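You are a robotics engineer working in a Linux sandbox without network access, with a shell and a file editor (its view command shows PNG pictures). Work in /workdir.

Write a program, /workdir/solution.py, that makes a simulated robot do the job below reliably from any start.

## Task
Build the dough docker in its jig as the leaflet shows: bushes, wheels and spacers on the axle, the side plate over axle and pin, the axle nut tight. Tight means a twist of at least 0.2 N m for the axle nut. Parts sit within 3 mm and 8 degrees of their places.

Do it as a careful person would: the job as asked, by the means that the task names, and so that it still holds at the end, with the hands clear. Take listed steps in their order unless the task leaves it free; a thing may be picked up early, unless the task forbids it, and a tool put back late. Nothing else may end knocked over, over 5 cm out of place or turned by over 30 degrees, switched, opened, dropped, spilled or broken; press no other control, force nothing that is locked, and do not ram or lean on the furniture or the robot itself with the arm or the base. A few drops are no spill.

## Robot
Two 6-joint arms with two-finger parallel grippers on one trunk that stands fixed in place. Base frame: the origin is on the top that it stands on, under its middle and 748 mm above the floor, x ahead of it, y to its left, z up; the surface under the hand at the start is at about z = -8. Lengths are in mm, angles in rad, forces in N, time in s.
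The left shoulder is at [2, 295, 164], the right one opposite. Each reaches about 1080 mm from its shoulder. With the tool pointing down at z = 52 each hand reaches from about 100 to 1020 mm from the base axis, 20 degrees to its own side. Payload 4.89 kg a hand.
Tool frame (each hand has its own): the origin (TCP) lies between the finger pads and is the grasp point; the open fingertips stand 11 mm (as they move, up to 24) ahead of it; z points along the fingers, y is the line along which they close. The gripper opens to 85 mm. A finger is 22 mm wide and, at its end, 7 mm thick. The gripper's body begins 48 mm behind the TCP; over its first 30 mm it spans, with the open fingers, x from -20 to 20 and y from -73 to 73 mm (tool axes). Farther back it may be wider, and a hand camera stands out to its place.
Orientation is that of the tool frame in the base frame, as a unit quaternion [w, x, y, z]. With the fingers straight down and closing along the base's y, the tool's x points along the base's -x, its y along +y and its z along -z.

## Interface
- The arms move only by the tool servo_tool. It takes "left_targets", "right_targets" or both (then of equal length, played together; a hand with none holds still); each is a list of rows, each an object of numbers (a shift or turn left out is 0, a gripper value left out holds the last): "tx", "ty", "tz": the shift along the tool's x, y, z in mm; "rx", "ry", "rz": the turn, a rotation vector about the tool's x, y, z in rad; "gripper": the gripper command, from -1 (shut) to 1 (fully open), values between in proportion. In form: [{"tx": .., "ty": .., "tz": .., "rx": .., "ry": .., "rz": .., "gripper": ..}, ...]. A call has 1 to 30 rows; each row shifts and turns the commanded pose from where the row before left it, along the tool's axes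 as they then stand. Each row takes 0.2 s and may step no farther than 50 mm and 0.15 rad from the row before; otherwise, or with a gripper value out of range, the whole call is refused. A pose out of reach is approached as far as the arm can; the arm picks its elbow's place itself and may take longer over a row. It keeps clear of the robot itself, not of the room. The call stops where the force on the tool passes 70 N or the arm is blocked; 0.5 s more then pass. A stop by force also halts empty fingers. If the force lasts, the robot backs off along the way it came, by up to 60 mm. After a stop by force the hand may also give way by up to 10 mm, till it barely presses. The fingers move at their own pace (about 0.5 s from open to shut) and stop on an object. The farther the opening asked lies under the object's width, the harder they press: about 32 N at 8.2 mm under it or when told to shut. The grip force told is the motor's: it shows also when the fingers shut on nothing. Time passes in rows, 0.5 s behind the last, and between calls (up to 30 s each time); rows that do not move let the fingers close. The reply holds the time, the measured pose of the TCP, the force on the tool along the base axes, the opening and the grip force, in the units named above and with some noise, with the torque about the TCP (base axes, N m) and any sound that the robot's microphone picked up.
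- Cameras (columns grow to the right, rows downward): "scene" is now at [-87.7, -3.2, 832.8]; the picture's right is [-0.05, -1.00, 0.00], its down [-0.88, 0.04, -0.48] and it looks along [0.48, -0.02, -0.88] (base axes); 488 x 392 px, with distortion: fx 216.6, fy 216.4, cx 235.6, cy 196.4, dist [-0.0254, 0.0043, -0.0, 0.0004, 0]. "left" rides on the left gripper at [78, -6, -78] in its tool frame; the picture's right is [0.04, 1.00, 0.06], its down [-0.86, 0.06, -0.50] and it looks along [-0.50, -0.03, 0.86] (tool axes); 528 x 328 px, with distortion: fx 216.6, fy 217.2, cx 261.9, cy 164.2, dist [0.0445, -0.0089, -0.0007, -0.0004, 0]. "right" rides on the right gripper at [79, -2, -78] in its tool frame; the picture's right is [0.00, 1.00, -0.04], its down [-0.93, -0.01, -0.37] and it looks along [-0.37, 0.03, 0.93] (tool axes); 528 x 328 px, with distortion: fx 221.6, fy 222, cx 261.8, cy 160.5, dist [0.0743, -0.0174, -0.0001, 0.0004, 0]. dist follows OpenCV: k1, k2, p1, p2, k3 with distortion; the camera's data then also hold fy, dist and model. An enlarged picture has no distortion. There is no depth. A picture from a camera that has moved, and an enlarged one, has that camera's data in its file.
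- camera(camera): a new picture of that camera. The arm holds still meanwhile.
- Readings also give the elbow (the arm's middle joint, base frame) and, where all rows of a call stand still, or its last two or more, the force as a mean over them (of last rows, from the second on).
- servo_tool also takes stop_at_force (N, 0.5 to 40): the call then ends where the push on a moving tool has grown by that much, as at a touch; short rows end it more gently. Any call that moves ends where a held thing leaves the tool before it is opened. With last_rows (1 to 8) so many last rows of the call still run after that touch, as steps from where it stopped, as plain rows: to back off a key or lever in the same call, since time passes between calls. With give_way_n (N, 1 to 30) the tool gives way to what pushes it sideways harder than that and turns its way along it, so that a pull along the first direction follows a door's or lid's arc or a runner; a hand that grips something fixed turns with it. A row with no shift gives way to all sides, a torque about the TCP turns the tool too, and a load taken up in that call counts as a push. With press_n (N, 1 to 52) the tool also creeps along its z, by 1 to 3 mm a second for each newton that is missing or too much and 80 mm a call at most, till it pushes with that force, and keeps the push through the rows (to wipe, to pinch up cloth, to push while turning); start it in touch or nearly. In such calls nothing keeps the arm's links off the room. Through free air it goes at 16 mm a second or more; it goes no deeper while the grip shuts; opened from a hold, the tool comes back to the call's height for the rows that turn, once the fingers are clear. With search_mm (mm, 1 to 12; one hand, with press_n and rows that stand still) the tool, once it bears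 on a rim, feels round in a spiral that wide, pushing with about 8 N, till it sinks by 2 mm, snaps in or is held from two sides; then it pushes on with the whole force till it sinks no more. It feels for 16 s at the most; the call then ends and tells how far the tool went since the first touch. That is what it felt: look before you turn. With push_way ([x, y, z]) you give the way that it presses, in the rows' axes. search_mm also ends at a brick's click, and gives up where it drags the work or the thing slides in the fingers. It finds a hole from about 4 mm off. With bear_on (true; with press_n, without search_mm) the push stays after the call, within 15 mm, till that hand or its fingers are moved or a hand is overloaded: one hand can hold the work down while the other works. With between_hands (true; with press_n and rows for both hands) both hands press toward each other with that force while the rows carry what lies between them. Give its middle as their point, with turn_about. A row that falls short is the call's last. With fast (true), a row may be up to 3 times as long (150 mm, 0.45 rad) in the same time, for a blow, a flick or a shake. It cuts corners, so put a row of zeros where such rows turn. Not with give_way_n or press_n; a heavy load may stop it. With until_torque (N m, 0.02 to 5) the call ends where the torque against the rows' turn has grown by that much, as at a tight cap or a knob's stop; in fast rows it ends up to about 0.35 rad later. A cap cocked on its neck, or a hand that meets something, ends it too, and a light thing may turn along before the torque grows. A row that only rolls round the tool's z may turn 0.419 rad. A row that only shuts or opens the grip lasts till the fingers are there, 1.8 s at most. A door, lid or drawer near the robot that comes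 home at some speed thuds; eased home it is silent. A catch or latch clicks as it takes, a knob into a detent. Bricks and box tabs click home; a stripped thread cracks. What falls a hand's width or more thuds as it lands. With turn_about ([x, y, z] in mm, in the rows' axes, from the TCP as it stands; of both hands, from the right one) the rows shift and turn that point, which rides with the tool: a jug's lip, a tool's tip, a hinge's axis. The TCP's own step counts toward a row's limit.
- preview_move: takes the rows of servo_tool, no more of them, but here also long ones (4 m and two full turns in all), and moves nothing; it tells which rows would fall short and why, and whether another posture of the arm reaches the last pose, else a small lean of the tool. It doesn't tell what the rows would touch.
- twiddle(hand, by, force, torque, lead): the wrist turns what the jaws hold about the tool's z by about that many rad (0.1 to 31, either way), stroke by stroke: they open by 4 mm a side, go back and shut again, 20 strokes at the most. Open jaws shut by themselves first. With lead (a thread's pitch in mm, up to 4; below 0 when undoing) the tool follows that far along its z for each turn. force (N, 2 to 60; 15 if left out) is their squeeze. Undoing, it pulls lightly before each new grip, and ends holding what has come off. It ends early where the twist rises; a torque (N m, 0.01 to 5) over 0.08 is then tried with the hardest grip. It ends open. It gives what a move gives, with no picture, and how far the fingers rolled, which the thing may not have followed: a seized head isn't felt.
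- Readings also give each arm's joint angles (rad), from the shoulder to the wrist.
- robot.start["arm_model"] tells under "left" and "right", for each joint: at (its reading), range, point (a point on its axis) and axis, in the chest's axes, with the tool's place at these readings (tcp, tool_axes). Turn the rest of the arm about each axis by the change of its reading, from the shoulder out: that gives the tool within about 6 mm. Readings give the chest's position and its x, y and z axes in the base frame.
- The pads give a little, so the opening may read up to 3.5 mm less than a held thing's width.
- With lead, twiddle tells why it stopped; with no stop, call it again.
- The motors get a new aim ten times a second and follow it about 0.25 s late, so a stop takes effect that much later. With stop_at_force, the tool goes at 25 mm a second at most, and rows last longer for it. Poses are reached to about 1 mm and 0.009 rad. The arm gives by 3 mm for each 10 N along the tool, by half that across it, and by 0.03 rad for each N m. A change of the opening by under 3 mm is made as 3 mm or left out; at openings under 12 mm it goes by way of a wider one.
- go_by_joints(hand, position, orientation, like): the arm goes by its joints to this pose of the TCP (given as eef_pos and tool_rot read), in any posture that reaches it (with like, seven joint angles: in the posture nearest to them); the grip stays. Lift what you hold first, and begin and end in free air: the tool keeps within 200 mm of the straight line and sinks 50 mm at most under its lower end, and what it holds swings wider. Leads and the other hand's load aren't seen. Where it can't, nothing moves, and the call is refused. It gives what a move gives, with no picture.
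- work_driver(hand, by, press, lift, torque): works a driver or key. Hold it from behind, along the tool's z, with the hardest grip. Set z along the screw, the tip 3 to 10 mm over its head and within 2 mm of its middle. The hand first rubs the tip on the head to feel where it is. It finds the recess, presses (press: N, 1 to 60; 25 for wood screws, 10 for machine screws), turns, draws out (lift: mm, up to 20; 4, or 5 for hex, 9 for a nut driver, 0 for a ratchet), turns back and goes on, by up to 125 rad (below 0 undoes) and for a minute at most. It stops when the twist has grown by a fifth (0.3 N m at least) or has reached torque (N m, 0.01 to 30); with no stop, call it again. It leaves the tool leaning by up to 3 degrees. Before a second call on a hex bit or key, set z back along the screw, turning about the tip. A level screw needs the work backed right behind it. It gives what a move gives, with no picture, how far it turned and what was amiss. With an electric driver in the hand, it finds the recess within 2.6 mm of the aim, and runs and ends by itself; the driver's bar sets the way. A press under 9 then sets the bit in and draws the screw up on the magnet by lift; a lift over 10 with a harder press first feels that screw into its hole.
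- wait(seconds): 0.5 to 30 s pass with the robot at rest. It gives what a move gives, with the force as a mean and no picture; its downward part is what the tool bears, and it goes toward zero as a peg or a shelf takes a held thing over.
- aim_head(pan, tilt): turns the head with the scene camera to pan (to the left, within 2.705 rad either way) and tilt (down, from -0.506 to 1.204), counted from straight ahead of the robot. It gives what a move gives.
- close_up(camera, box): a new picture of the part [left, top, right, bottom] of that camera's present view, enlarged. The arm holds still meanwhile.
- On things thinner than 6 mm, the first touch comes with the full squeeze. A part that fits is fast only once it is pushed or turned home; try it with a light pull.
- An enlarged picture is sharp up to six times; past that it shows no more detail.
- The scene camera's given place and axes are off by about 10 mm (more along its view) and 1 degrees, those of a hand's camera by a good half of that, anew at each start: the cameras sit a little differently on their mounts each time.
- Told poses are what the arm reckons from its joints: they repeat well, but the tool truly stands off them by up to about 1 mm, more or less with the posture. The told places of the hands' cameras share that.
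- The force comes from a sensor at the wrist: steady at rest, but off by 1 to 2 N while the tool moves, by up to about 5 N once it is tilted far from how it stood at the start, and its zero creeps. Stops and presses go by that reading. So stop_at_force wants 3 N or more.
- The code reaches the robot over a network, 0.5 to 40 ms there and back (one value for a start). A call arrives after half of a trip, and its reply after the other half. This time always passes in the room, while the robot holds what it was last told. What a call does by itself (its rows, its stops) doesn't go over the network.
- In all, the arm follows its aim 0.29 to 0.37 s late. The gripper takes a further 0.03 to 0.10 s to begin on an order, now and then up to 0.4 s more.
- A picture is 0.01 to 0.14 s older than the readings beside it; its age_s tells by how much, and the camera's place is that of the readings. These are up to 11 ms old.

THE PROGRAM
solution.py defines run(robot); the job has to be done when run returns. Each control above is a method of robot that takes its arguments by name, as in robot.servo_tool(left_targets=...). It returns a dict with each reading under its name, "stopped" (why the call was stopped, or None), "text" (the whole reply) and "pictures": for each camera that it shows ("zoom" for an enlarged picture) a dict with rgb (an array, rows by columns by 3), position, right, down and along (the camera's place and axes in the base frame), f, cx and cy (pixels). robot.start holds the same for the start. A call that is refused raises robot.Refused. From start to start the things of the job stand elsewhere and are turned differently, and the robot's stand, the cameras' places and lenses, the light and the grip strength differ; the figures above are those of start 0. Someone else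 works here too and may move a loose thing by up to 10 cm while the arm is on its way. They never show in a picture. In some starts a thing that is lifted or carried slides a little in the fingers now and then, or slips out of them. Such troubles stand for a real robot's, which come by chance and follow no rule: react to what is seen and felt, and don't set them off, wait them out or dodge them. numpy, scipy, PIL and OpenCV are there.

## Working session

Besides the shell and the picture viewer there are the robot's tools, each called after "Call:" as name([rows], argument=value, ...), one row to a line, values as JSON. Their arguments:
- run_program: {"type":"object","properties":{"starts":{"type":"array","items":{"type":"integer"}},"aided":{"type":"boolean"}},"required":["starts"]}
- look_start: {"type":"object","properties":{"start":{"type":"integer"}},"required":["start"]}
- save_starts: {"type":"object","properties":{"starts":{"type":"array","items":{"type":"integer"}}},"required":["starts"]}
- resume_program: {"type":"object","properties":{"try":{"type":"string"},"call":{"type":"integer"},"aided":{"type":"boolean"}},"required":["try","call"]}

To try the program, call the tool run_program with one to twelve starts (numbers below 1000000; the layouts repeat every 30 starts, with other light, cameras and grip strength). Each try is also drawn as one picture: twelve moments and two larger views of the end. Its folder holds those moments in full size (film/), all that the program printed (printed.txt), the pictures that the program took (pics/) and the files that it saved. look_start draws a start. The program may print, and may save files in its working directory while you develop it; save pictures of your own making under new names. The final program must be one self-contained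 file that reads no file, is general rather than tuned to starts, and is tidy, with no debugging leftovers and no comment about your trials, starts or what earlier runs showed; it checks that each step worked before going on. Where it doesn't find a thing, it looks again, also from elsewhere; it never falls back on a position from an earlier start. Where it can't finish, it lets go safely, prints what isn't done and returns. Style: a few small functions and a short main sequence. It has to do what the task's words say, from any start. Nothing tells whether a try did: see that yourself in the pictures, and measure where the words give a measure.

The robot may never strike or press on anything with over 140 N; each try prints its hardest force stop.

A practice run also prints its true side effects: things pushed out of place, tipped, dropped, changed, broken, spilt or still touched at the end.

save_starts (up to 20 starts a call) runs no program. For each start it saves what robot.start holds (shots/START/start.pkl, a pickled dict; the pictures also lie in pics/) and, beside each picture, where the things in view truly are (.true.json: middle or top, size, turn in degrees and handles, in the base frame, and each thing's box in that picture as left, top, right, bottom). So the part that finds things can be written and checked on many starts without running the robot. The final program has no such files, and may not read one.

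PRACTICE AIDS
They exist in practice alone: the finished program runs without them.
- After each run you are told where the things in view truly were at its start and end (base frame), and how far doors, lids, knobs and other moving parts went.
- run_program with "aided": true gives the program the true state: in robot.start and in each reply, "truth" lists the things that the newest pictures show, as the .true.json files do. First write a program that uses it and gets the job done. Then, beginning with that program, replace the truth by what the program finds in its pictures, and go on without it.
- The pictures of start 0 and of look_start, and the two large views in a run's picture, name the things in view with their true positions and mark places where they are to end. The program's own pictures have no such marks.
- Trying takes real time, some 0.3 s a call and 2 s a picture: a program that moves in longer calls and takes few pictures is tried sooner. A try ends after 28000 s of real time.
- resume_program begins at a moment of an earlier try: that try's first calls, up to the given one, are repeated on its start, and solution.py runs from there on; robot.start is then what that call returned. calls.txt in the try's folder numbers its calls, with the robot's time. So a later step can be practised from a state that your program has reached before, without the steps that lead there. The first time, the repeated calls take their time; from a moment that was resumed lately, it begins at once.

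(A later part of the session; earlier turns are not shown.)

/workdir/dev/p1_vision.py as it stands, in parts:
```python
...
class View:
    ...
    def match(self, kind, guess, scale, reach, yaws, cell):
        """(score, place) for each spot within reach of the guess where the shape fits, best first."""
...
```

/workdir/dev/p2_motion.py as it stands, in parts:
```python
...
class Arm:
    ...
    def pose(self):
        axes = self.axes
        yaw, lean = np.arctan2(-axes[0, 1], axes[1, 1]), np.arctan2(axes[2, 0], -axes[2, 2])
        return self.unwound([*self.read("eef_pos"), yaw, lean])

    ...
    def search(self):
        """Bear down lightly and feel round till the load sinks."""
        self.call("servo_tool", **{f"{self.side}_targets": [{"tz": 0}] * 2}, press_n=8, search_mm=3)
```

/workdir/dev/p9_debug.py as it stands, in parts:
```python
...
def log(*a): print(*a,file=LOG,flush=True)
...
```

```bash
cd /workdir; cat > dev/lg.sh <<'E'
#!/bin/bash
# compact log view
grep -v "^< \(take\|lower\|build\|seated\|tighten\)\|^> \(take\|free_spot\|lower\|approach\|seated\)" $1/log.txt | sed -e 's/; the commanded pose.*one//; s/ servo / /; s/{.stop_at_force.: \([0-9]*\)}/f\1/; s/the force on the tool changed by as much as was asked/touch/; s/ (\(left\|right\) hand)//; s/ F \[[^]]*\]//; s/(the readings are from after the stop)//; s/ cpu.*//' | cut -c1-${2:-200}
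E
chmod +x dev/lg.sh; dev/lg.sh runs/013_start6 2000 | awk '/####  nut/{p=1} /####  (spacer|bush)/{p=0} p' | python3 -c "
import sys,re
for l in sys.stdin:
    if l.startswith('SURVEY'): print('SURVEY',re.findall(r'\(nut,(\[[^]]*\])',l))
    elif re.match(r'\s+\d+ [lr] t\d+ [1-3] ',l) and 'stopped' not in l: pass
    elif re.search(r'\[(49\d|50\d)\.\d, -?(39\d|40\d)',l): pass
    else: print(l[:170].rstrip())
" | uniq | head -110
```

```text
####  nut
SURVEY ['[210.6 222.4 -8.7 0.00 0.00]']
   80 l t73 12  [215.4, 225.7, 91.1] gap 85.1 0.1
  SIGHT 83 nut [210.6 222.4 -8.0 0.00 0.00] -> ('[0.9 -0.1 0.0 0.00 0.00]', 'score 0.85')
< approach (left,[211.6 222.3 -8.0 0.00 0.00],[216.3 222.3 21.7 0.00 0.30],24.2,38.2,False,0.3,0.0)
   86 l t82 21 f6 [216.6, 222.0, 21.8] gap 38.1 0.1
< free_spot ([290.0 240.0 -8.0 0.00 0.00],[294.7 240.0 18.2 0.00 0.30])
   91 l t92 21 f5 [294.1, 239.8, 28.7] gap 24.4 42.0
   92 l t94 15 f4 [294.0, 239.8, 21.7] gap 24.4 41.4 stopped in row 11: touch
  SIGHT 98 nut [290.0 240.0 -8.0 0.00 0.00] -> ('[-1.3 -0.7 0.0 0.00 0.00]', 'score 0.84')
< approach (left,[288.7 239.3 -8.0 0.00 0.00],[288.7 239.3 19.5 -0.00 0.00],24.2,38.2,True,0.0,0.0)
   101 l t106 21 f6 [288.2, 239.4, 18.6] gap 39.2 0.0
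   105 l t111 9  [272.6, 100.3, 201.7] gap 84.8 0.0  ['heard: thud']
DROPPED at [272.0 100.4 202.0 -0.25 0.00]
SURVEY ['[337.8 197.5 -8.7 0.10 3.14]', '[258.1 286.5 -8.7 0.24 3.14]']
   124 l t147 11  [255.9, 279.5, 88.9] gap 84.8 0.0
  SIGHT 126 nut [258.1 286.5 -8.0 0.24 3.14] -> ('[1.0 0.1 0.0 -0.25 3.14]', 'score 0.77')
  SIGHT 129 nut [259.2 286.7 -8.0 -0.01 3.14] -> ('[-0.2 -0.5 0.0 -0.01 3.14]', 'score 0.73')
< approach (left,[259.2 286.7 -8.0 -0.01 3.14],[256.0 279.1 19.5 1.18 -0.55],24.2,38.2,False,1.0,1.6)
   132 l t157 21 f6 [255.1, 277.5, 19.1] gap 38.1 0.2
< free_spot ([440.0 300.0 -8.0 0.30 0.00],[440.9 312.4 14.0 1.50 1.02])
   136 l t166 13  [440.2, 311.3, 85.9] gap 23.2 42.2
   137 l t169 21 f5 [440.1, 311.7, 47.1] gap 0.0 33.9 stopped in row 14: the held thing left the tool
SURVEY ['[337.8 197.5 -8.7 0.12 3.14]']
   157 l t210 22  [345.1, 201.2, 90.1] gap 0.0 33.6
  SIGHT 159 nut [337.8 197.5 -8.0 0.12 3.14] -> None
!  approach Trouble('the nut is not where it was seen')
SURVEY ['[337.7 197.6 -8.7 0.15 3.14]']
   178 l t252 11  [331.8, 196.9, 91.4] gap 38.1 0.0
  SIGHT 180 nut [337.7 197.6 -8.0 0.15 3.14] -> None
!  approach Trouble('the nut is not where it was seen')
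SURVEY ['[337.8 197.3 -8.7 0.06 3.14]', '[642.9 -611.8 -8.7 4.00 1.57]']
   200 r t293 10  [589.9, -547.1, 197.5] gap 85.1 0.2 stopped in row 9: the force on the tool passed its limit at 143 N  ['stops so far: 1, the hardest at 143 N']
!  approach Trouble('stopped in row 9: the force on the tool passed its limit at 143 N ')
SURVEY ['[337.6 197.5 -8.7 0.13 3.14]']
   219 r t332 21  [333.7, 206.3, 94.7] gap 85.1 0.1  ['stops so far: 1, the hardest at 143 N']
  SIGHT 222 nut [337.6 197.5 -8.7 0.13 3.14] -> None
!  approach Trouble('the nut is not where it was seen')
SURVEY ['[337.7 197.4 -8.7 0.08 3.14]']
   241 r t379 30  [347.5, 196.2, 168.0] gap 38.1 0.0  ['stops so far: 1, the hardest at 143 N']
  SIGHT 244 nut [337.7 197.4 -8.7 0.08 3.14] -> None
!  approach Trouble('the nut is not where it was seen')
####  nut
SURVEY []
   459 l t692 7  [439.9, 159.6, 420.2] gap 64.4 0.1  ['stops so far: 1, the hardest at 143 N']
   461 r t694 7  [438.8, -160.0, 420.9] gap 31.1 0.0  ['stops so far: 1, the hardest at 143 N']
SURVEY ['[239.5 -546.5 -8.7 0.52 1.57]', '[246.9 -559.4 -8.7 0.52 1.57]', '[266.9 -593.7 -8.7 0.53 1.57]', '[281.8 -619.3 -8.7 0.53 1.57]', '[303.9 237.2 -8.7 0.44 3.14]']
   480 l t730 22  [312.3, 238.8, 91.1] gap 64.4 0.1  ['stops so far: 1, the hardest at 143 N']
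  SIGHT 482 nut [303.9 237.2 -8.0 0.44 3.14] -> None
!  approach Trouble('the nut is not where it was seen')
SURVEY ['[239.5 -546.5 -8.7 0.52 1.57]', '[246.9 -559.4 -8.7 0.52 1.57]', '[266.9 -593.7 -8.7 0.53 1.57]', '[281.8 -619.3 -8.7 0.53 1.57]']
   501 r t773 21  [275.1, -591.5, 95.7] gap 31.1 0.0  ['stops so far: 1, the hardest at 143 N']
  SIGHT 503 nut [266.9 -593.7 -8.7 0.53 1.57] -> ('[-5.5 -3.2 0.0 4.70 1.57]', 'score 0.67')
  SIGHT 506 nut [261.4 -596.9 -8.7 5.23 1.57] -> ('[6.6 -11.6 0.0 -3.22 1.57]', 'score 0.55')
   508 r t781 18  [283.1, -590.2, 97.4] gap 31.1 0.1 stopped in row 16: the arm was blocked (forearm on something outside) ['the right forearm leant on something, up to 5
!  approach Trouble('stopped in row 16: the arm was blocked (forearm on something outside)')
SURVEY ['[239.5 -546.5 -8.7 0.52 1.57]', '[246.9 -559.4 -8.7 0.52 1.57]', '[281.8 -619.3 -8.7 0.53 1.57]', '[261.4 -596.9 -8.7 5.23 1.57]']
   527 r t816 12  [301.5, -566.1, 132.5] gap 31.1 0.0 stopped in row 12: the arm was blocked (forearm on something outside) ['the right forearm leant on something, up to
!  approach Trouble('stopped in row 12: the arm was blocked (forearm on something outside)')
SURVEY ['[239.5 -546.5 -8.7 0.52 1.57]', '[246.9 -559.4 -8.7 0.52 1.57]', '[281.8 -619.3 -8.7 0.53 1.57]', '[261.4 -596.9 -8.7 5.23 1.57]']
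   546 r t853 30  [282.4, -579.5, 121.8] gap 31.1 0.1  ['hardest press of base, trunk or arm so far: 50 N', 'stops so far: 3, the hardest at 143 N']
  SIGHT 549 nut [261.4 -596.9 -8.7 5.23 1.57] -> None
!  approach Trouble('the nut is not where it was seen')
   552 r t865 30  [478.8, -419.1, 372.7] gap 38.4 0.3  ['hardest press of base, trunk or arm so far: 50 N', 'stops so far: 3, the hardest at 143 N']
SURVEY ['[239.5 -546.5 -8.7 0.52 1.57]', '[246.9 -559.4 -8.7 0.52 1.57]', '[281.8 -619.3 -8.7 0.53 1.57]']
   570 r t898 21  [289.5, -614.3, 95.2] gap 38.4 0.1  ['hardest press of base, trunk or arm so far: 50 N', 'stops so far: 3, the hardest at 143 N']
  SIGHT 572 nut [281.8 -619.3 -8.7 0.53 1.57] -> ('[-0.1 9.2 0.0 4.64 1.57]', 'score 0.71')
  SIGHT 575 nut [281.7 -610.1 -8.7 5.17 1.57] -> ('[-8.0 12.2 0.0 -3.40 1.57]', 'score 0.62')
   577 r t906 17  [330.4, -590.4, 131.4] gap 38.4 0.0 stopped in row 15: the arm was blocked (forearm on something outside) ['the right forearm leant on something, up to
!  approach Trouble('stopped in row 15: the arm was blocked (forearm on something outside)')
SURVEY ['[239.5 -546.5 -8.7 0.52 1.57]', '[246.9 -559.4 -8.7 0.52 1.57]', '[319.7 -588.8 35.3 5.17 1.57]']
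   596 r t941 12  [349.4, -559.0, 170.3] gap 38.4 0.3 stopped in row 12: the arm was blocked (forearm on something outside) ['the right forearm leant on something, up to
!  approach Trouble('stopped in row 12: the arm was blocked (forearm on something outside)')
SURVEY ['[239.5 -546.5 -8.7 0.52 1.57]', '[246.9 -559.4 -8.7 0.52 1.57]', '[319.7 -588.8 35.3 5.17 1.57]', '[645.0 -613.8 -8.7 4.01 1.57]']
   615 r t973 11  [599.4, -558.6, 178.4] gap 41.2 0.0 stopped in row 10: the force on the tool passed its limit at 168 N  ['hardest press of base, trunk or arm so far: 59
!  approach Trouble('stopped in row 10: the force on the tool passed its limit at 168 N ')
SURVEY ['[239.5 -546.5 -8.7 0.52 1.57]', '[246.9 -559.4 -8.7 0.52 1.57]', '[319.7 -588.8 35.3 5.17 1.57]', '[645.0 -613.8 -8.7 4.01 1.57]']
   634 r t1007 12  [351.2, -561.7, 170.7] gap 41.2 0.1 stopped in row 12: the arm was blocked (forearm on something outside) ['the right forearm leant on something, up to
!  approach Trouble('stopped in row 12: the arm was blocked (forearm on something outside)')
SURVEY ['[239.5 -546.5 -8.7 0.52 1.57]', '[246.9 -559.4 -8.7 0.52 1.57]', '[319.7 -588.8 35.3 5.17 1.57]', '[645.0 -613.8 -8.7 4.01 1.57]']
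   653 r t1040 11  [599.5, -558.4, 181.1] gap 41.2 0.0 stopped in row 10: the force on the tool passed its limit at 122 N  ['hardest press of base, trunk or arm so far: 5
!  approach Trouble('stopped in row 10: the force on the tool passed its limit at 122 N ')
```

View /workdir/runs/013_start6/film.png

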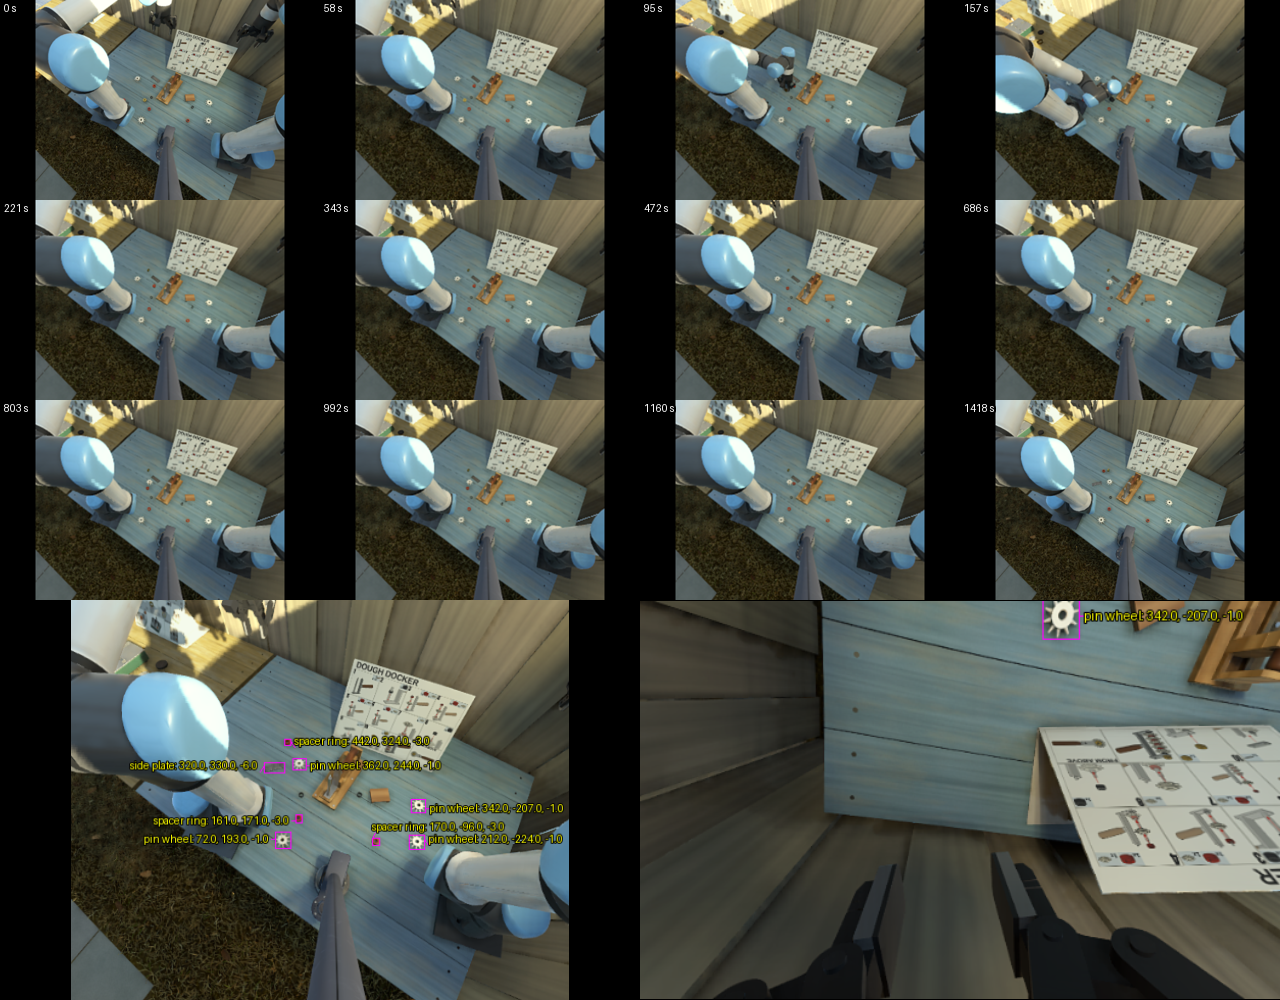

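```bash
cd /workdir/dev; wc -l *.py; cat p0_head.py p1_vision.py
```

```text
   55 base.py
   39 e1.py
   13 e2.py
   37 e3.py
   38 e4.py
   37 e5.py
   14 e6.py
   18 e7.py
    3 ed.py
   27 lib.py
   18 mont.py
   40 p0_head.py
  303 p1_vision.py
  178 p2_motion.py
  143 p3_bench.py
  349 p4_job.py
   63 p9_debug.py
   12 ph.py
   11 sv.py
   34 t1.py
   14 t2.py
   16 t3.py
   49 v0.py
   30 x_drop.py
    6 x_leaf.py
 1547 total
"""Build the dough docker in its jig: stack the roller, lay the side plate on, tighten the nut.

Lengths are in mm and angles in rad. A thing's place is (x, y, z of its foot, yaw, tilt). A tool pose is
(x, y, z, yaw, lean): fingers down at lean 0, and a positive lean brings the hand camera on top.
"""
import itertools
from collections import namedtuple

import cv2
import numpy as np
from scipy.ndimage import binary_opening, map_coordinates, maximum_filter
from scipy.optimize import least_squares
from scipy.spatial.distance import cdist
from scipy.spatial.transform import Rotation


class Trouble(Exception):
    """A step did not go as planned."""


def turn(yaw):
    c, s = np.cos(yaw), np.sin(yaw)
    return np.array([[c, -s, 0], [s, c, 0], [0, 0, 1]])


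def tip(angle):
    c, s = np.cos(angle), np.sin(angle)
    return np.array([[c, 0, s], [0, 1, 0], [-s, 0, c]])


def wrap(angle, period=2 * np.pi):
    return (angle + period / 2) % period - period / 2


def raised(pose, dz):
    pose = np.array(pose, float)
    pose[2] += dz
    return pose


# ---------------------------------------------------------------- the things' shapes

def circle(radius, z, x=0, y=0, count=32):
    angle = np.linspace(0, 2 * np.pi, count + 1)
    return np.c_[x + radius * np.cos(angle), y + radius * np.sin(angle), np.full(count + 1, z)]


def stroke(corners, count):
    sides = [np.linspace(a, b, count, endpoint=False) for a, b in zip(corners, corners[1:])]
    return np.vstack(sides + [corners[-1]])


def oblong(x0, x1, half, z, count=10):
    return stroke([(x0, -half, z), (x1, -half, z), (x1, half, z), (x0, half, z), (x0, -half, z)], count)


BORE = [(7.0, 0), (5.9, 1.2)]
SPIKE = stroke([(19, -2.8, 7.5), (27.6, -1.5, 7.5), (27.6, 1.5, 7.5), (19, 2.8, 7.5)], 3)

# A shape is a list of (outline, depth): a solid that reaches so far down from its outline, or at
# depth 0 only a line. All but the leaflet share one scale, which is measured at the jig.
SHAPES = {
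    "bush": [(circle(9.1, 10, count=48), 10)] + [(circle(r, 10 - d, count=24), 0) for r, d in BORE],
    "spacer": [(circle(11.8, 10, count=48), 10)] + [(circle(r, 10 - d, count=24), 0) for r, d in BORE],
    "wheel": [(circle(17.2, 14), 4)] + [(circle(r, 14 - d, count=20), 0) for r, d in BORE]
             + [(SPIKE @ turn(k * np.pi / 5), 0) for k in range(10)],
    "nut": [(circle(12.95, 15, count=48), 10), (circle(6.5, 4.9, count=24), 5)]
           + [(circle(r, z, count=16), 0) for r, z in ((4.3, 15), (3.3, 14), (4.3, -0.2), (3.3, -0.2))],
    "plate": [(oblong(-39, 39, 13, 5, 14), 5)] + [(circle(3.8, 5, x, count=20), 0) for x in (-26, 26)],
    "jig": [(oblong(-34.7, 205, 50, 14.4, 24), 0)]
           + [(circle(3.4, 17, x, y, 8), 0) for x in (-24, 110) for y in (-39, 39)]
           + [(stroke([(30, w, 22), (-w, w, 22), (-w, -w, 22), (30, -w, 22)], 6), 0) for w in (13, 23.4)],
    "frame": [(circle(5.15, 152.2), 30), (circle(3.1, 166.2, count=12), 14), (circle(1.9, 167.5, count=16), 0),
              (oblong(47, 57, 13, 151.8), 30), (circle(3.1, 160.4, 52, count=16), 8.6),
              (circle(2.0, 161.5, 52, count=16), 0)],
    "leaflet": [(stroke([(-97, -212, 3), (58, -212, 267), (58, 212, 267), (-97, 212, 3), (-97, -212, 3)], 40), 0)],
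}
SYMMETRY = {"wheel": np.pi / 5, "plate": np.pi}
RADIUS = {"bush": 9.1, "spacer": 11.8, "wheel": 27.6, "nut": 13, "plate": 39}
HEIGHT = {"bush": 10, "spacer": 10, "wheel": 14, "nut": 15, "plate": 5}
WAIST = {"bush": 5, "spacer": 5, "wheel": 7, "nut": 10, "plate": 2.5}
# The tilts at which a part is looked for: one that has fallen may lean, stand on its rim or lie upside down.
TILTS = {"bush": (0, 0.5, 1, np.pi / 2), "spacer": (0, 0.5, 1, np.pi / 2), "wheel": (0, 0.3, 0.65),
         "nut": (0, 0.66, np.pi / 2, 2.5, np.pi), "plate": (0, 0.22, 0.5)}

# How a part is known: the least score of its edges from afar, a radius at which its top face shows, and that
# face's limits in log(red / green), log(green / blue) and log(brightness / that of its surroundings).
LOOKS = {"bush": (0.57, 8, (-0.45, -0.4, -9), (0.3, 0.4, -0.15)),
         "spacer": (0.55, 9.4, (0.5, -9, -9), (9, 9, 9)),
         "wheel": (0.5, 12, (-0.4, -0.4, -9), (0.3, 0.4, 9)),
         "nut": (0.7, 8.5, (-0.25, 0.2, -9), (0.5, 9, 9)),
         "plate": (0.66, 9, (-0.6, -0.6, -9), (0.2, 0.3, 9))}


def hidden(points, eye, outline, depth):
    """Which points have this convex solid between them and the eye."""
    along = np.diff(outline, axis=0)
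    normals = np.cross(along / np.linalg.norm(along, axis=1)[:, None], [0, 0, 1])
    limits = np.r_[(normals * outline[1:]).sum(1) - 0.05, outline[0, 2] - 1.5, depth - outline[0, 2]]
    normals = np.vstack([normals, [0, 0, 1], [0, 0, -1]])
    rate = (eye - points) @ normals.T + 1e-9
    crossing = (limits - points @ normals.T) / rate
    return np.where(rate < 0, crossing, 0).max(1) < np.where(rate > 0, crossing, 1).min(1)


def tilting(kind, tilt):
    """The turn and the shift that tilt a shape about its waist and keep its lowest point at its foot."""
    if not tilt:
        return np.eye(3), np.zeros(3)
    corners = np.vstack([outline - [0, 0, dz] for outline, depth in SHAPES[kind]
                         for dz in (0, 14 if kind == "wheel" and depth else depth)])
    return tip(tilt), np.array([-WAIST[kind] * np.sin(tilt), 0, -(corners @ tip(tilt)[2]).min()])


def edges(kind, place, scale, eye):
    """The edges of a thing that show from the eye, as short segments, tilted but not yet placed."""
    axes, shift = tilting(kind, place[4])
    eye, lines = ((eye - place[:3]) @ turn(place[3]) / scale - shift) @ axes, []
    for outline, depth in SHAPES[kind]:
        lines.append(outline)
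        if 5 <= depth < 20:
            lines.append(outline - [0, 0, depth])
        if depth > 5:
            facing = np.cross(np.diff(outline, axis=0), eye - outline[1:])[:, 2] < 0
            lines += [stroke([p, p - [0, 0, depth]], int(depth / 3))
                      for p in outline[:-1][facing != np.roll(facing, 1)]]
    segments = np.vstack([np.stack([points[:-1], points[1:]], 1) for points in lines])
    for outline, depth in SHAPES[kind]:
        if depth:
            segments = segments[~hidden(segments.mean(1), eye, outline, depth)]
    return segments @ axes.T + shift


def placed(points, place, scale):
    return scale * np.asarray(points) @ turn(place[3]).T + place[:3]


# ---------------------------------------------------------------- seeing

def gradients(rgb):
    """The products xx, xy, yy of the colour gradients."""
    smooth = cv2.GaussianBlur(np.sqrt(rgb.astype(np.float32) + 8), (0, 0), 1)
    x, y = cv2.Sobel(smooth, -1, 1, 0) / 8, cv2.Sobel(smooth, -1, 0, 1) / 8
    return (x * x).sum(2), (x * y).sum(2), (y * y).sum(2)


def doubled(segments):
    """Cosine and sine of twice the angle of each segment's normal."""
    along = segments[:, 1] - segments[:, 0]
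    angle = 2 * np.arctan2(along[:, 0], -along[:, 1])
    return np.c_[np.cos(angle), np.sin(angle)]


class View:
    """An enlarged picture. The mount corrects its camera's told place (mm) and axes (0.01 rad)."""

    def __init__(self, picture, mount):
        self.rgb, self.mount, self.told = picture["rgb"], mount, np.array(picture["position"])
        self.axes = np.array([picture["right"], picture["down"], picture["along"]])
        self.focal, self.middle = picture["f"], np.array([picture["cx"], picture["cy"]])
        self.products = gradients(self.rgb)

    @property
    def eye(self):
        return self.told + self.mount[:3] @ self.axes

    def project(self, points):
        local = (points - self.eye) @ self.axes.T @ cv2.Rodrigues(self.mount[3:] / 100)[0].T
        return self.middle + self.focal * local[..., :2] / local[..., 2:]

    def shows(self, points):
        pixels = self.project(points)
        return ((pixels > 1) & (pixels < np.array(self.rgb.shape[1::-1]) - 2)).all(-1)

    def colour(self, points):
        column, row = self.project(points).T
        return np.array([map_coordinates(c, [row, column], float, 1, "nearest") for c in self.rgb.transpose(2, 0, 1)]).T

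    def plan(self, corner, size, cell):
        """The edges' doubled directions, redrawn on a level grid that starts at this corner."""
        square = np.float32([[0, 0], [size[0], 0], size, [0, size[1]]])
        warp = cv2.getPerspectiveTransform(np.float32(self.project(corner + np.c_[square * cell, [0] * 4])), square)
        blur = 0.4 * cell * self.focal / np.linalg.norm(corner - self.eye)
        rgb = cv2.GaussianBlur(self.rgb.astype(np.float32), (0, 0), blur)
        xx, xy, yy = gradients(cv2.warpPerspective(rgb, warp, size, borderValue=[np.nan] * 3))
        floor = 3 * np.nanmedian(np.append(xx + yy, 0)) + 1e-3
        return np.nan_to_num(np.dstack([xx - yy, 2 * xy]) / (xx + yy + floor)[..., None]).astype(np.float32)

    def match(self, kind, guess, scale, reach, yaws, cell):
        """(score, place) for each spot within reach of the guess where the shape fits, best first."""
        level = guess[2] + scale * np.mean([outline[:, 2].mean() for outline, _ in SHAPES[kind]])
        drawn, steps = [], int(reach / cell)
        for yaw in yaws:
            place = np.r_[guess[:3], yaw, guess[4]]
            rays = placed(edges(kind, place, scale, self.eye), place, scale) - self.eye
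            drawn.append((self.eye + rays * (level - self.eye[2]) / rays[..., 2:])[..., :2] / cell)
        low = np.vstack(drawn).min((0, 1))
        width, height = (np.vstack(drawn).max((0, 1)) - low).astype(int) + 2
        field = self.plan(np.r_[(low - steps) * cell, level], (width + 2 * steps, height + 2 * steps), cell)
        scores = []
        for segments in drawn:
            column, row = np.round(segments.mean(1) - low).astype(int).T
            weight = np.minimum(np.linalg.norm(segments[:, 1] - segments[:, 0], axis=1), 2)[:, None]
            template = np.zeros((height, width, 2), np.float32)
            np.add.at(template, (row, column), doubled(segments) * weight / weight.sum())
            scores.append(cv2.matchTemplate(field, template, cv2.TM_CCORR))
        best, which = np.max(scores, 0), np.argmax(scores, 0)
        peaks = sorted(zip(*np.nonzero(best == maximum_filter(best, 9))), key=lambda p: -best[p])[:8]
        return [(best[j, i], np.array([guess[0] + (i - steps) * cell, guess[1] + (j - steps) * cell, guess[2],
                                       yaws[which[j, i]], guess[4]])) for j, i in peaks]

    def snap(self, kind, place, scale, reach):
        """For each edge of the shape: its point, the picture's edge next to it, its normal and a weight."""
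        segments = edges(kind, place, scale, self.eye)
        pixels = self.project(placed(segments, place, scale))
        normal = (pixels[:, 1] - pixels[:, 0]) @ [[0, 1], [-1, 0]]
        normal /= np.linalg.norm(normal, axis=1)[:, None]
        offset = np.linspace(-2 * reach, 2 * reach, 41)
        probe = pixels.mean(1)[:, None] + offset[:, None] * normal[:, None]
        xx, xy, yy = (map_coordinates(p, [probe[..., 1], probe[..., 0]], order=1) for p in self.products)
        nx, ny = normal[:, :1], normal[:, 1:]
        strength = np.sqrt(np.abs(xx * nx * nx + 2 * xy * nx * ny + yy * ny * ny))
        strength *= (strength == maximum_filter(strength, (1, 3), mode="constant", cval=np.inf))
        strength *= np.exp(-(offset / reach) ** 2 / 2)
        found = probe[np.arange(len(probe)), strength.argmax(1)]
        return segments.mean(1), found, normal * np.minimum(strength.max(1) / 0.15, 1)[:, None]

    def misfit(self, snapped, place, scale):
        points, found, normal = snapped
        return ((self.project(placed(points, place, scale)) - found) * normal).sum(1)

    def refine(self, kind, place, scale):
        """The place, shifted and turned on its level till the shape lies on the picture's edges."""
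        free = np.array([1, 1, 0, 0.03 * (place[4] > 0 or kind in (*SYMMETRY, "frame")), 0])
        for reach in (3, 1.5):
            snapped = self.snap(kind, place, scale, reach)
            fit = least_squares(lambda x: np.r_[self.misfit(snapped, place + x * free, scale), 0.1 * x],
                                np.zeros(5), loss="cauchy", f_scale=reach / 2)
            place = place + fit.x * free
        return place

    def score(self, kind, place, scale):
        """How well the picture's edges run along the shape's, from 0 (chance) to 1."""
        pixels = self.project(placed(edges(kind, place, scale, self.eye), place, scale))
        xx, xy, yy = (map_coordinates(p, pixels.mean(1).T[::-1], order=1) for p in self.products)
        floor = 3 * np.median(self.products[0] + self.products[2]) + 1e-3
        return np.mean((np.c_[xx - yy, 2 * xy] * doubled(pixels)).sum(1) / (xx + yy + floor))

    def resembles(self, kind, place, scale):
        """Whether the picture has this part's colour at the place."""
        (_, radius, low, high), (axes, shift) = LOOKS[kind], tilting(kind, place[4])
        rings = circle(radius, HEIGHT[kind] - 1) @ axes.T + shift, circle(RADIUS[kind] + 10, 0)
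        face, around = (np.median(self.colour(placed(ring, place, scale)), 0) + 5 for ring in rings)
        tint = np.log([face[0] / face[1], face[1] / face[2], face.sum() / around.sum()])
        return (tint > low).all() and (tint < high).all()

    def spot(self, kind, middle, scale, reach, least, tilts=(0,), levels=(0,)):
        """The places near the middle where such a part shows, at one of the tilts and levels; the best last."""
        found = []
        for tilt, level in itertools.product(tilts, levels):
            askew, guess = 0 < tilt < np.pi, np.r_[raised(middle, level)[:3], 0, tilt]
            yaws = np.arange(0, 2 * np.pi if askew else SYMMETRY.get(kind, 0.01), 0.08 if kind in SYMMETRY else 0.2)
            peaks = self.match(kind, guess, scale, reach, yaws, 0.8 if reach > 30 else 0.4)
            for place in [self.refine(kind, place, scale) for fit, place in peaks if fit >= min(0.4, peaks[0][0])]:
                score = self.score(kind, place, scale)
                if score > least and self.resembles(kind, place, scale):
                    found.append((score + 0.1 * (tilt == np.pi) - 0.07 * askew - 0.004 * level, place))
        return [place for _, place in sorted(found, key=lambda entry: entry[0])]


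def calibrate(sightings, jig, scale, doubt):
    """Fit a camera's mount to its (view, kind) sightings of jig and frame; give their places and scale.

    The doubt, from 0 to 1, tells how far the given place and scale may be changed for that.
    """
    spread = np.r_[7, 7, 10, 1.2, 1.2, 1.2, doubt * np.array([30, 30, 8, 0.1, 0, 0.04, 1, 1, 0, 0.01, 0])]
    prior, fit = np.r_[np.zeros(6), jig, scale, np.zeros(5)], np.zeros(17)

    def unpack(x):
        x = prior + x * spread
        sightings[0][0].mount[:] = x[:6]
        return {"jig": x[6:11], "frame": x[6:11] + x[12:]}, x[11]

    def misfit(x):
        places, size = unpack(x)
        return np.concatenate([view.misfit(snapped, places[kind], size) for (view, kind), snapped
                               in zip(sightings, snaps)] + [np.repeat(x * reach / 3, 16)])

    for search, reach in ((50, 5), (0, 4), (20, 4), (0, 3), (8, 3), (0, 2), (0, 1.5), (0, 1.5)):
        (places, scale), snaps = unpack(fit), []
        for view, kind in sightings:
            place = places[kind]
            if search:
                yaws = place[3] + np.linspace(-1, 1, 9) * search / 600
                place = view.match(kind, place, scale, search, yaws, 1.2 if kind == "jig" else 0.5)[0][1]
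            snaps.append(view.snap(kind, place, scale, reach))
        fit = least_squares(misfit, fit, loss="soft_l1" if search else "cauchy", f_scale=reach / 2).x
    places, scale = unpack(fit)
    if np.mean([view.score(kind, places[kind], scale) for view, kind in sightings]) < 0.45:
        raise Trouble("the pictures of the jig do not agree")
    return places, scale


class Camera:
    """One camera, with the correction of its mount."""

    def __init__(self, robot, name, arm=None):
        self.robot, self.name, self.arm = robot, name, arm
        self.mount, self.lens = np.zeros(6), robot.start["pictures"][name]
        origin, axes = self.carrier()
        self.offset = (self.lens["position"] - origin) @ axes
        self.axes = np.array([self.lens[k] for k in ("right", "down", "along")]) @ axes

    def carrier(self):
        return (self.arm.read("eef_pos"), self.arm.axes) if self.arm else (np.zeros(3), np.eye(3))

    def slope(self, place):
        """How far the line of sight to this place runs along x and y for each mm that it rises."""
        origin, axes = self.carrier()
        ray = origin + axes @ self.offset - raised(place, 8)[:3]
        return ray[:2] / ray[2]

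    def look(self, points, margin):
        """A close-up of these points and a level margin round them, or None if they are out of view."""
        points = np.vstack([np.atleast_2d(points) + margin * np.array([x, y, 0])
                            for x, y in ((1, 0), (0, 1), (-1, 0), (0, -1))])
        origin, axes = self.carrier()
        local = ((points - origin) @ axes - self.offset) @ self.axes.T - self.mount[:3]
        local = local @ cv2.Rodrigues(self.mount[3:] / 100)[0].T
        pixels = [self.lens["cx"], self.lens["cy"]] + self.lens["f"] * local[:, :2] / local[:, 2:]
        size, middle = np.array(self.lens["rgb"].shape[1::-1]), (pixels.min(0) + pixels.max(0)) / 2
        if local[:, 2].min() < 20 or (middle < 0).any() or (middle > size).any():
            return None
        least = max(1 / 6, self.lens["f"] / local[:, 2].mean() / 5)
        half = size / 2 * np.clip(1.08 * (np.ptp(pixels, axis=0) / size).max(), least, 0.95)
        middle = np.clip(middle, half, size - half)
        reply = self.robot.close_up(camera=self.name, box=[float(v) for v in np.r_[middle - half, middle + half]])
        return View(reply["pictures"]["zoom"], self.mount)

    def look_at(self, kind, place, scale, margin):
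        return self.look(placed(np.vstack([outline for outline, _ in SHAPES[kind]]), place, scale), margin)
```

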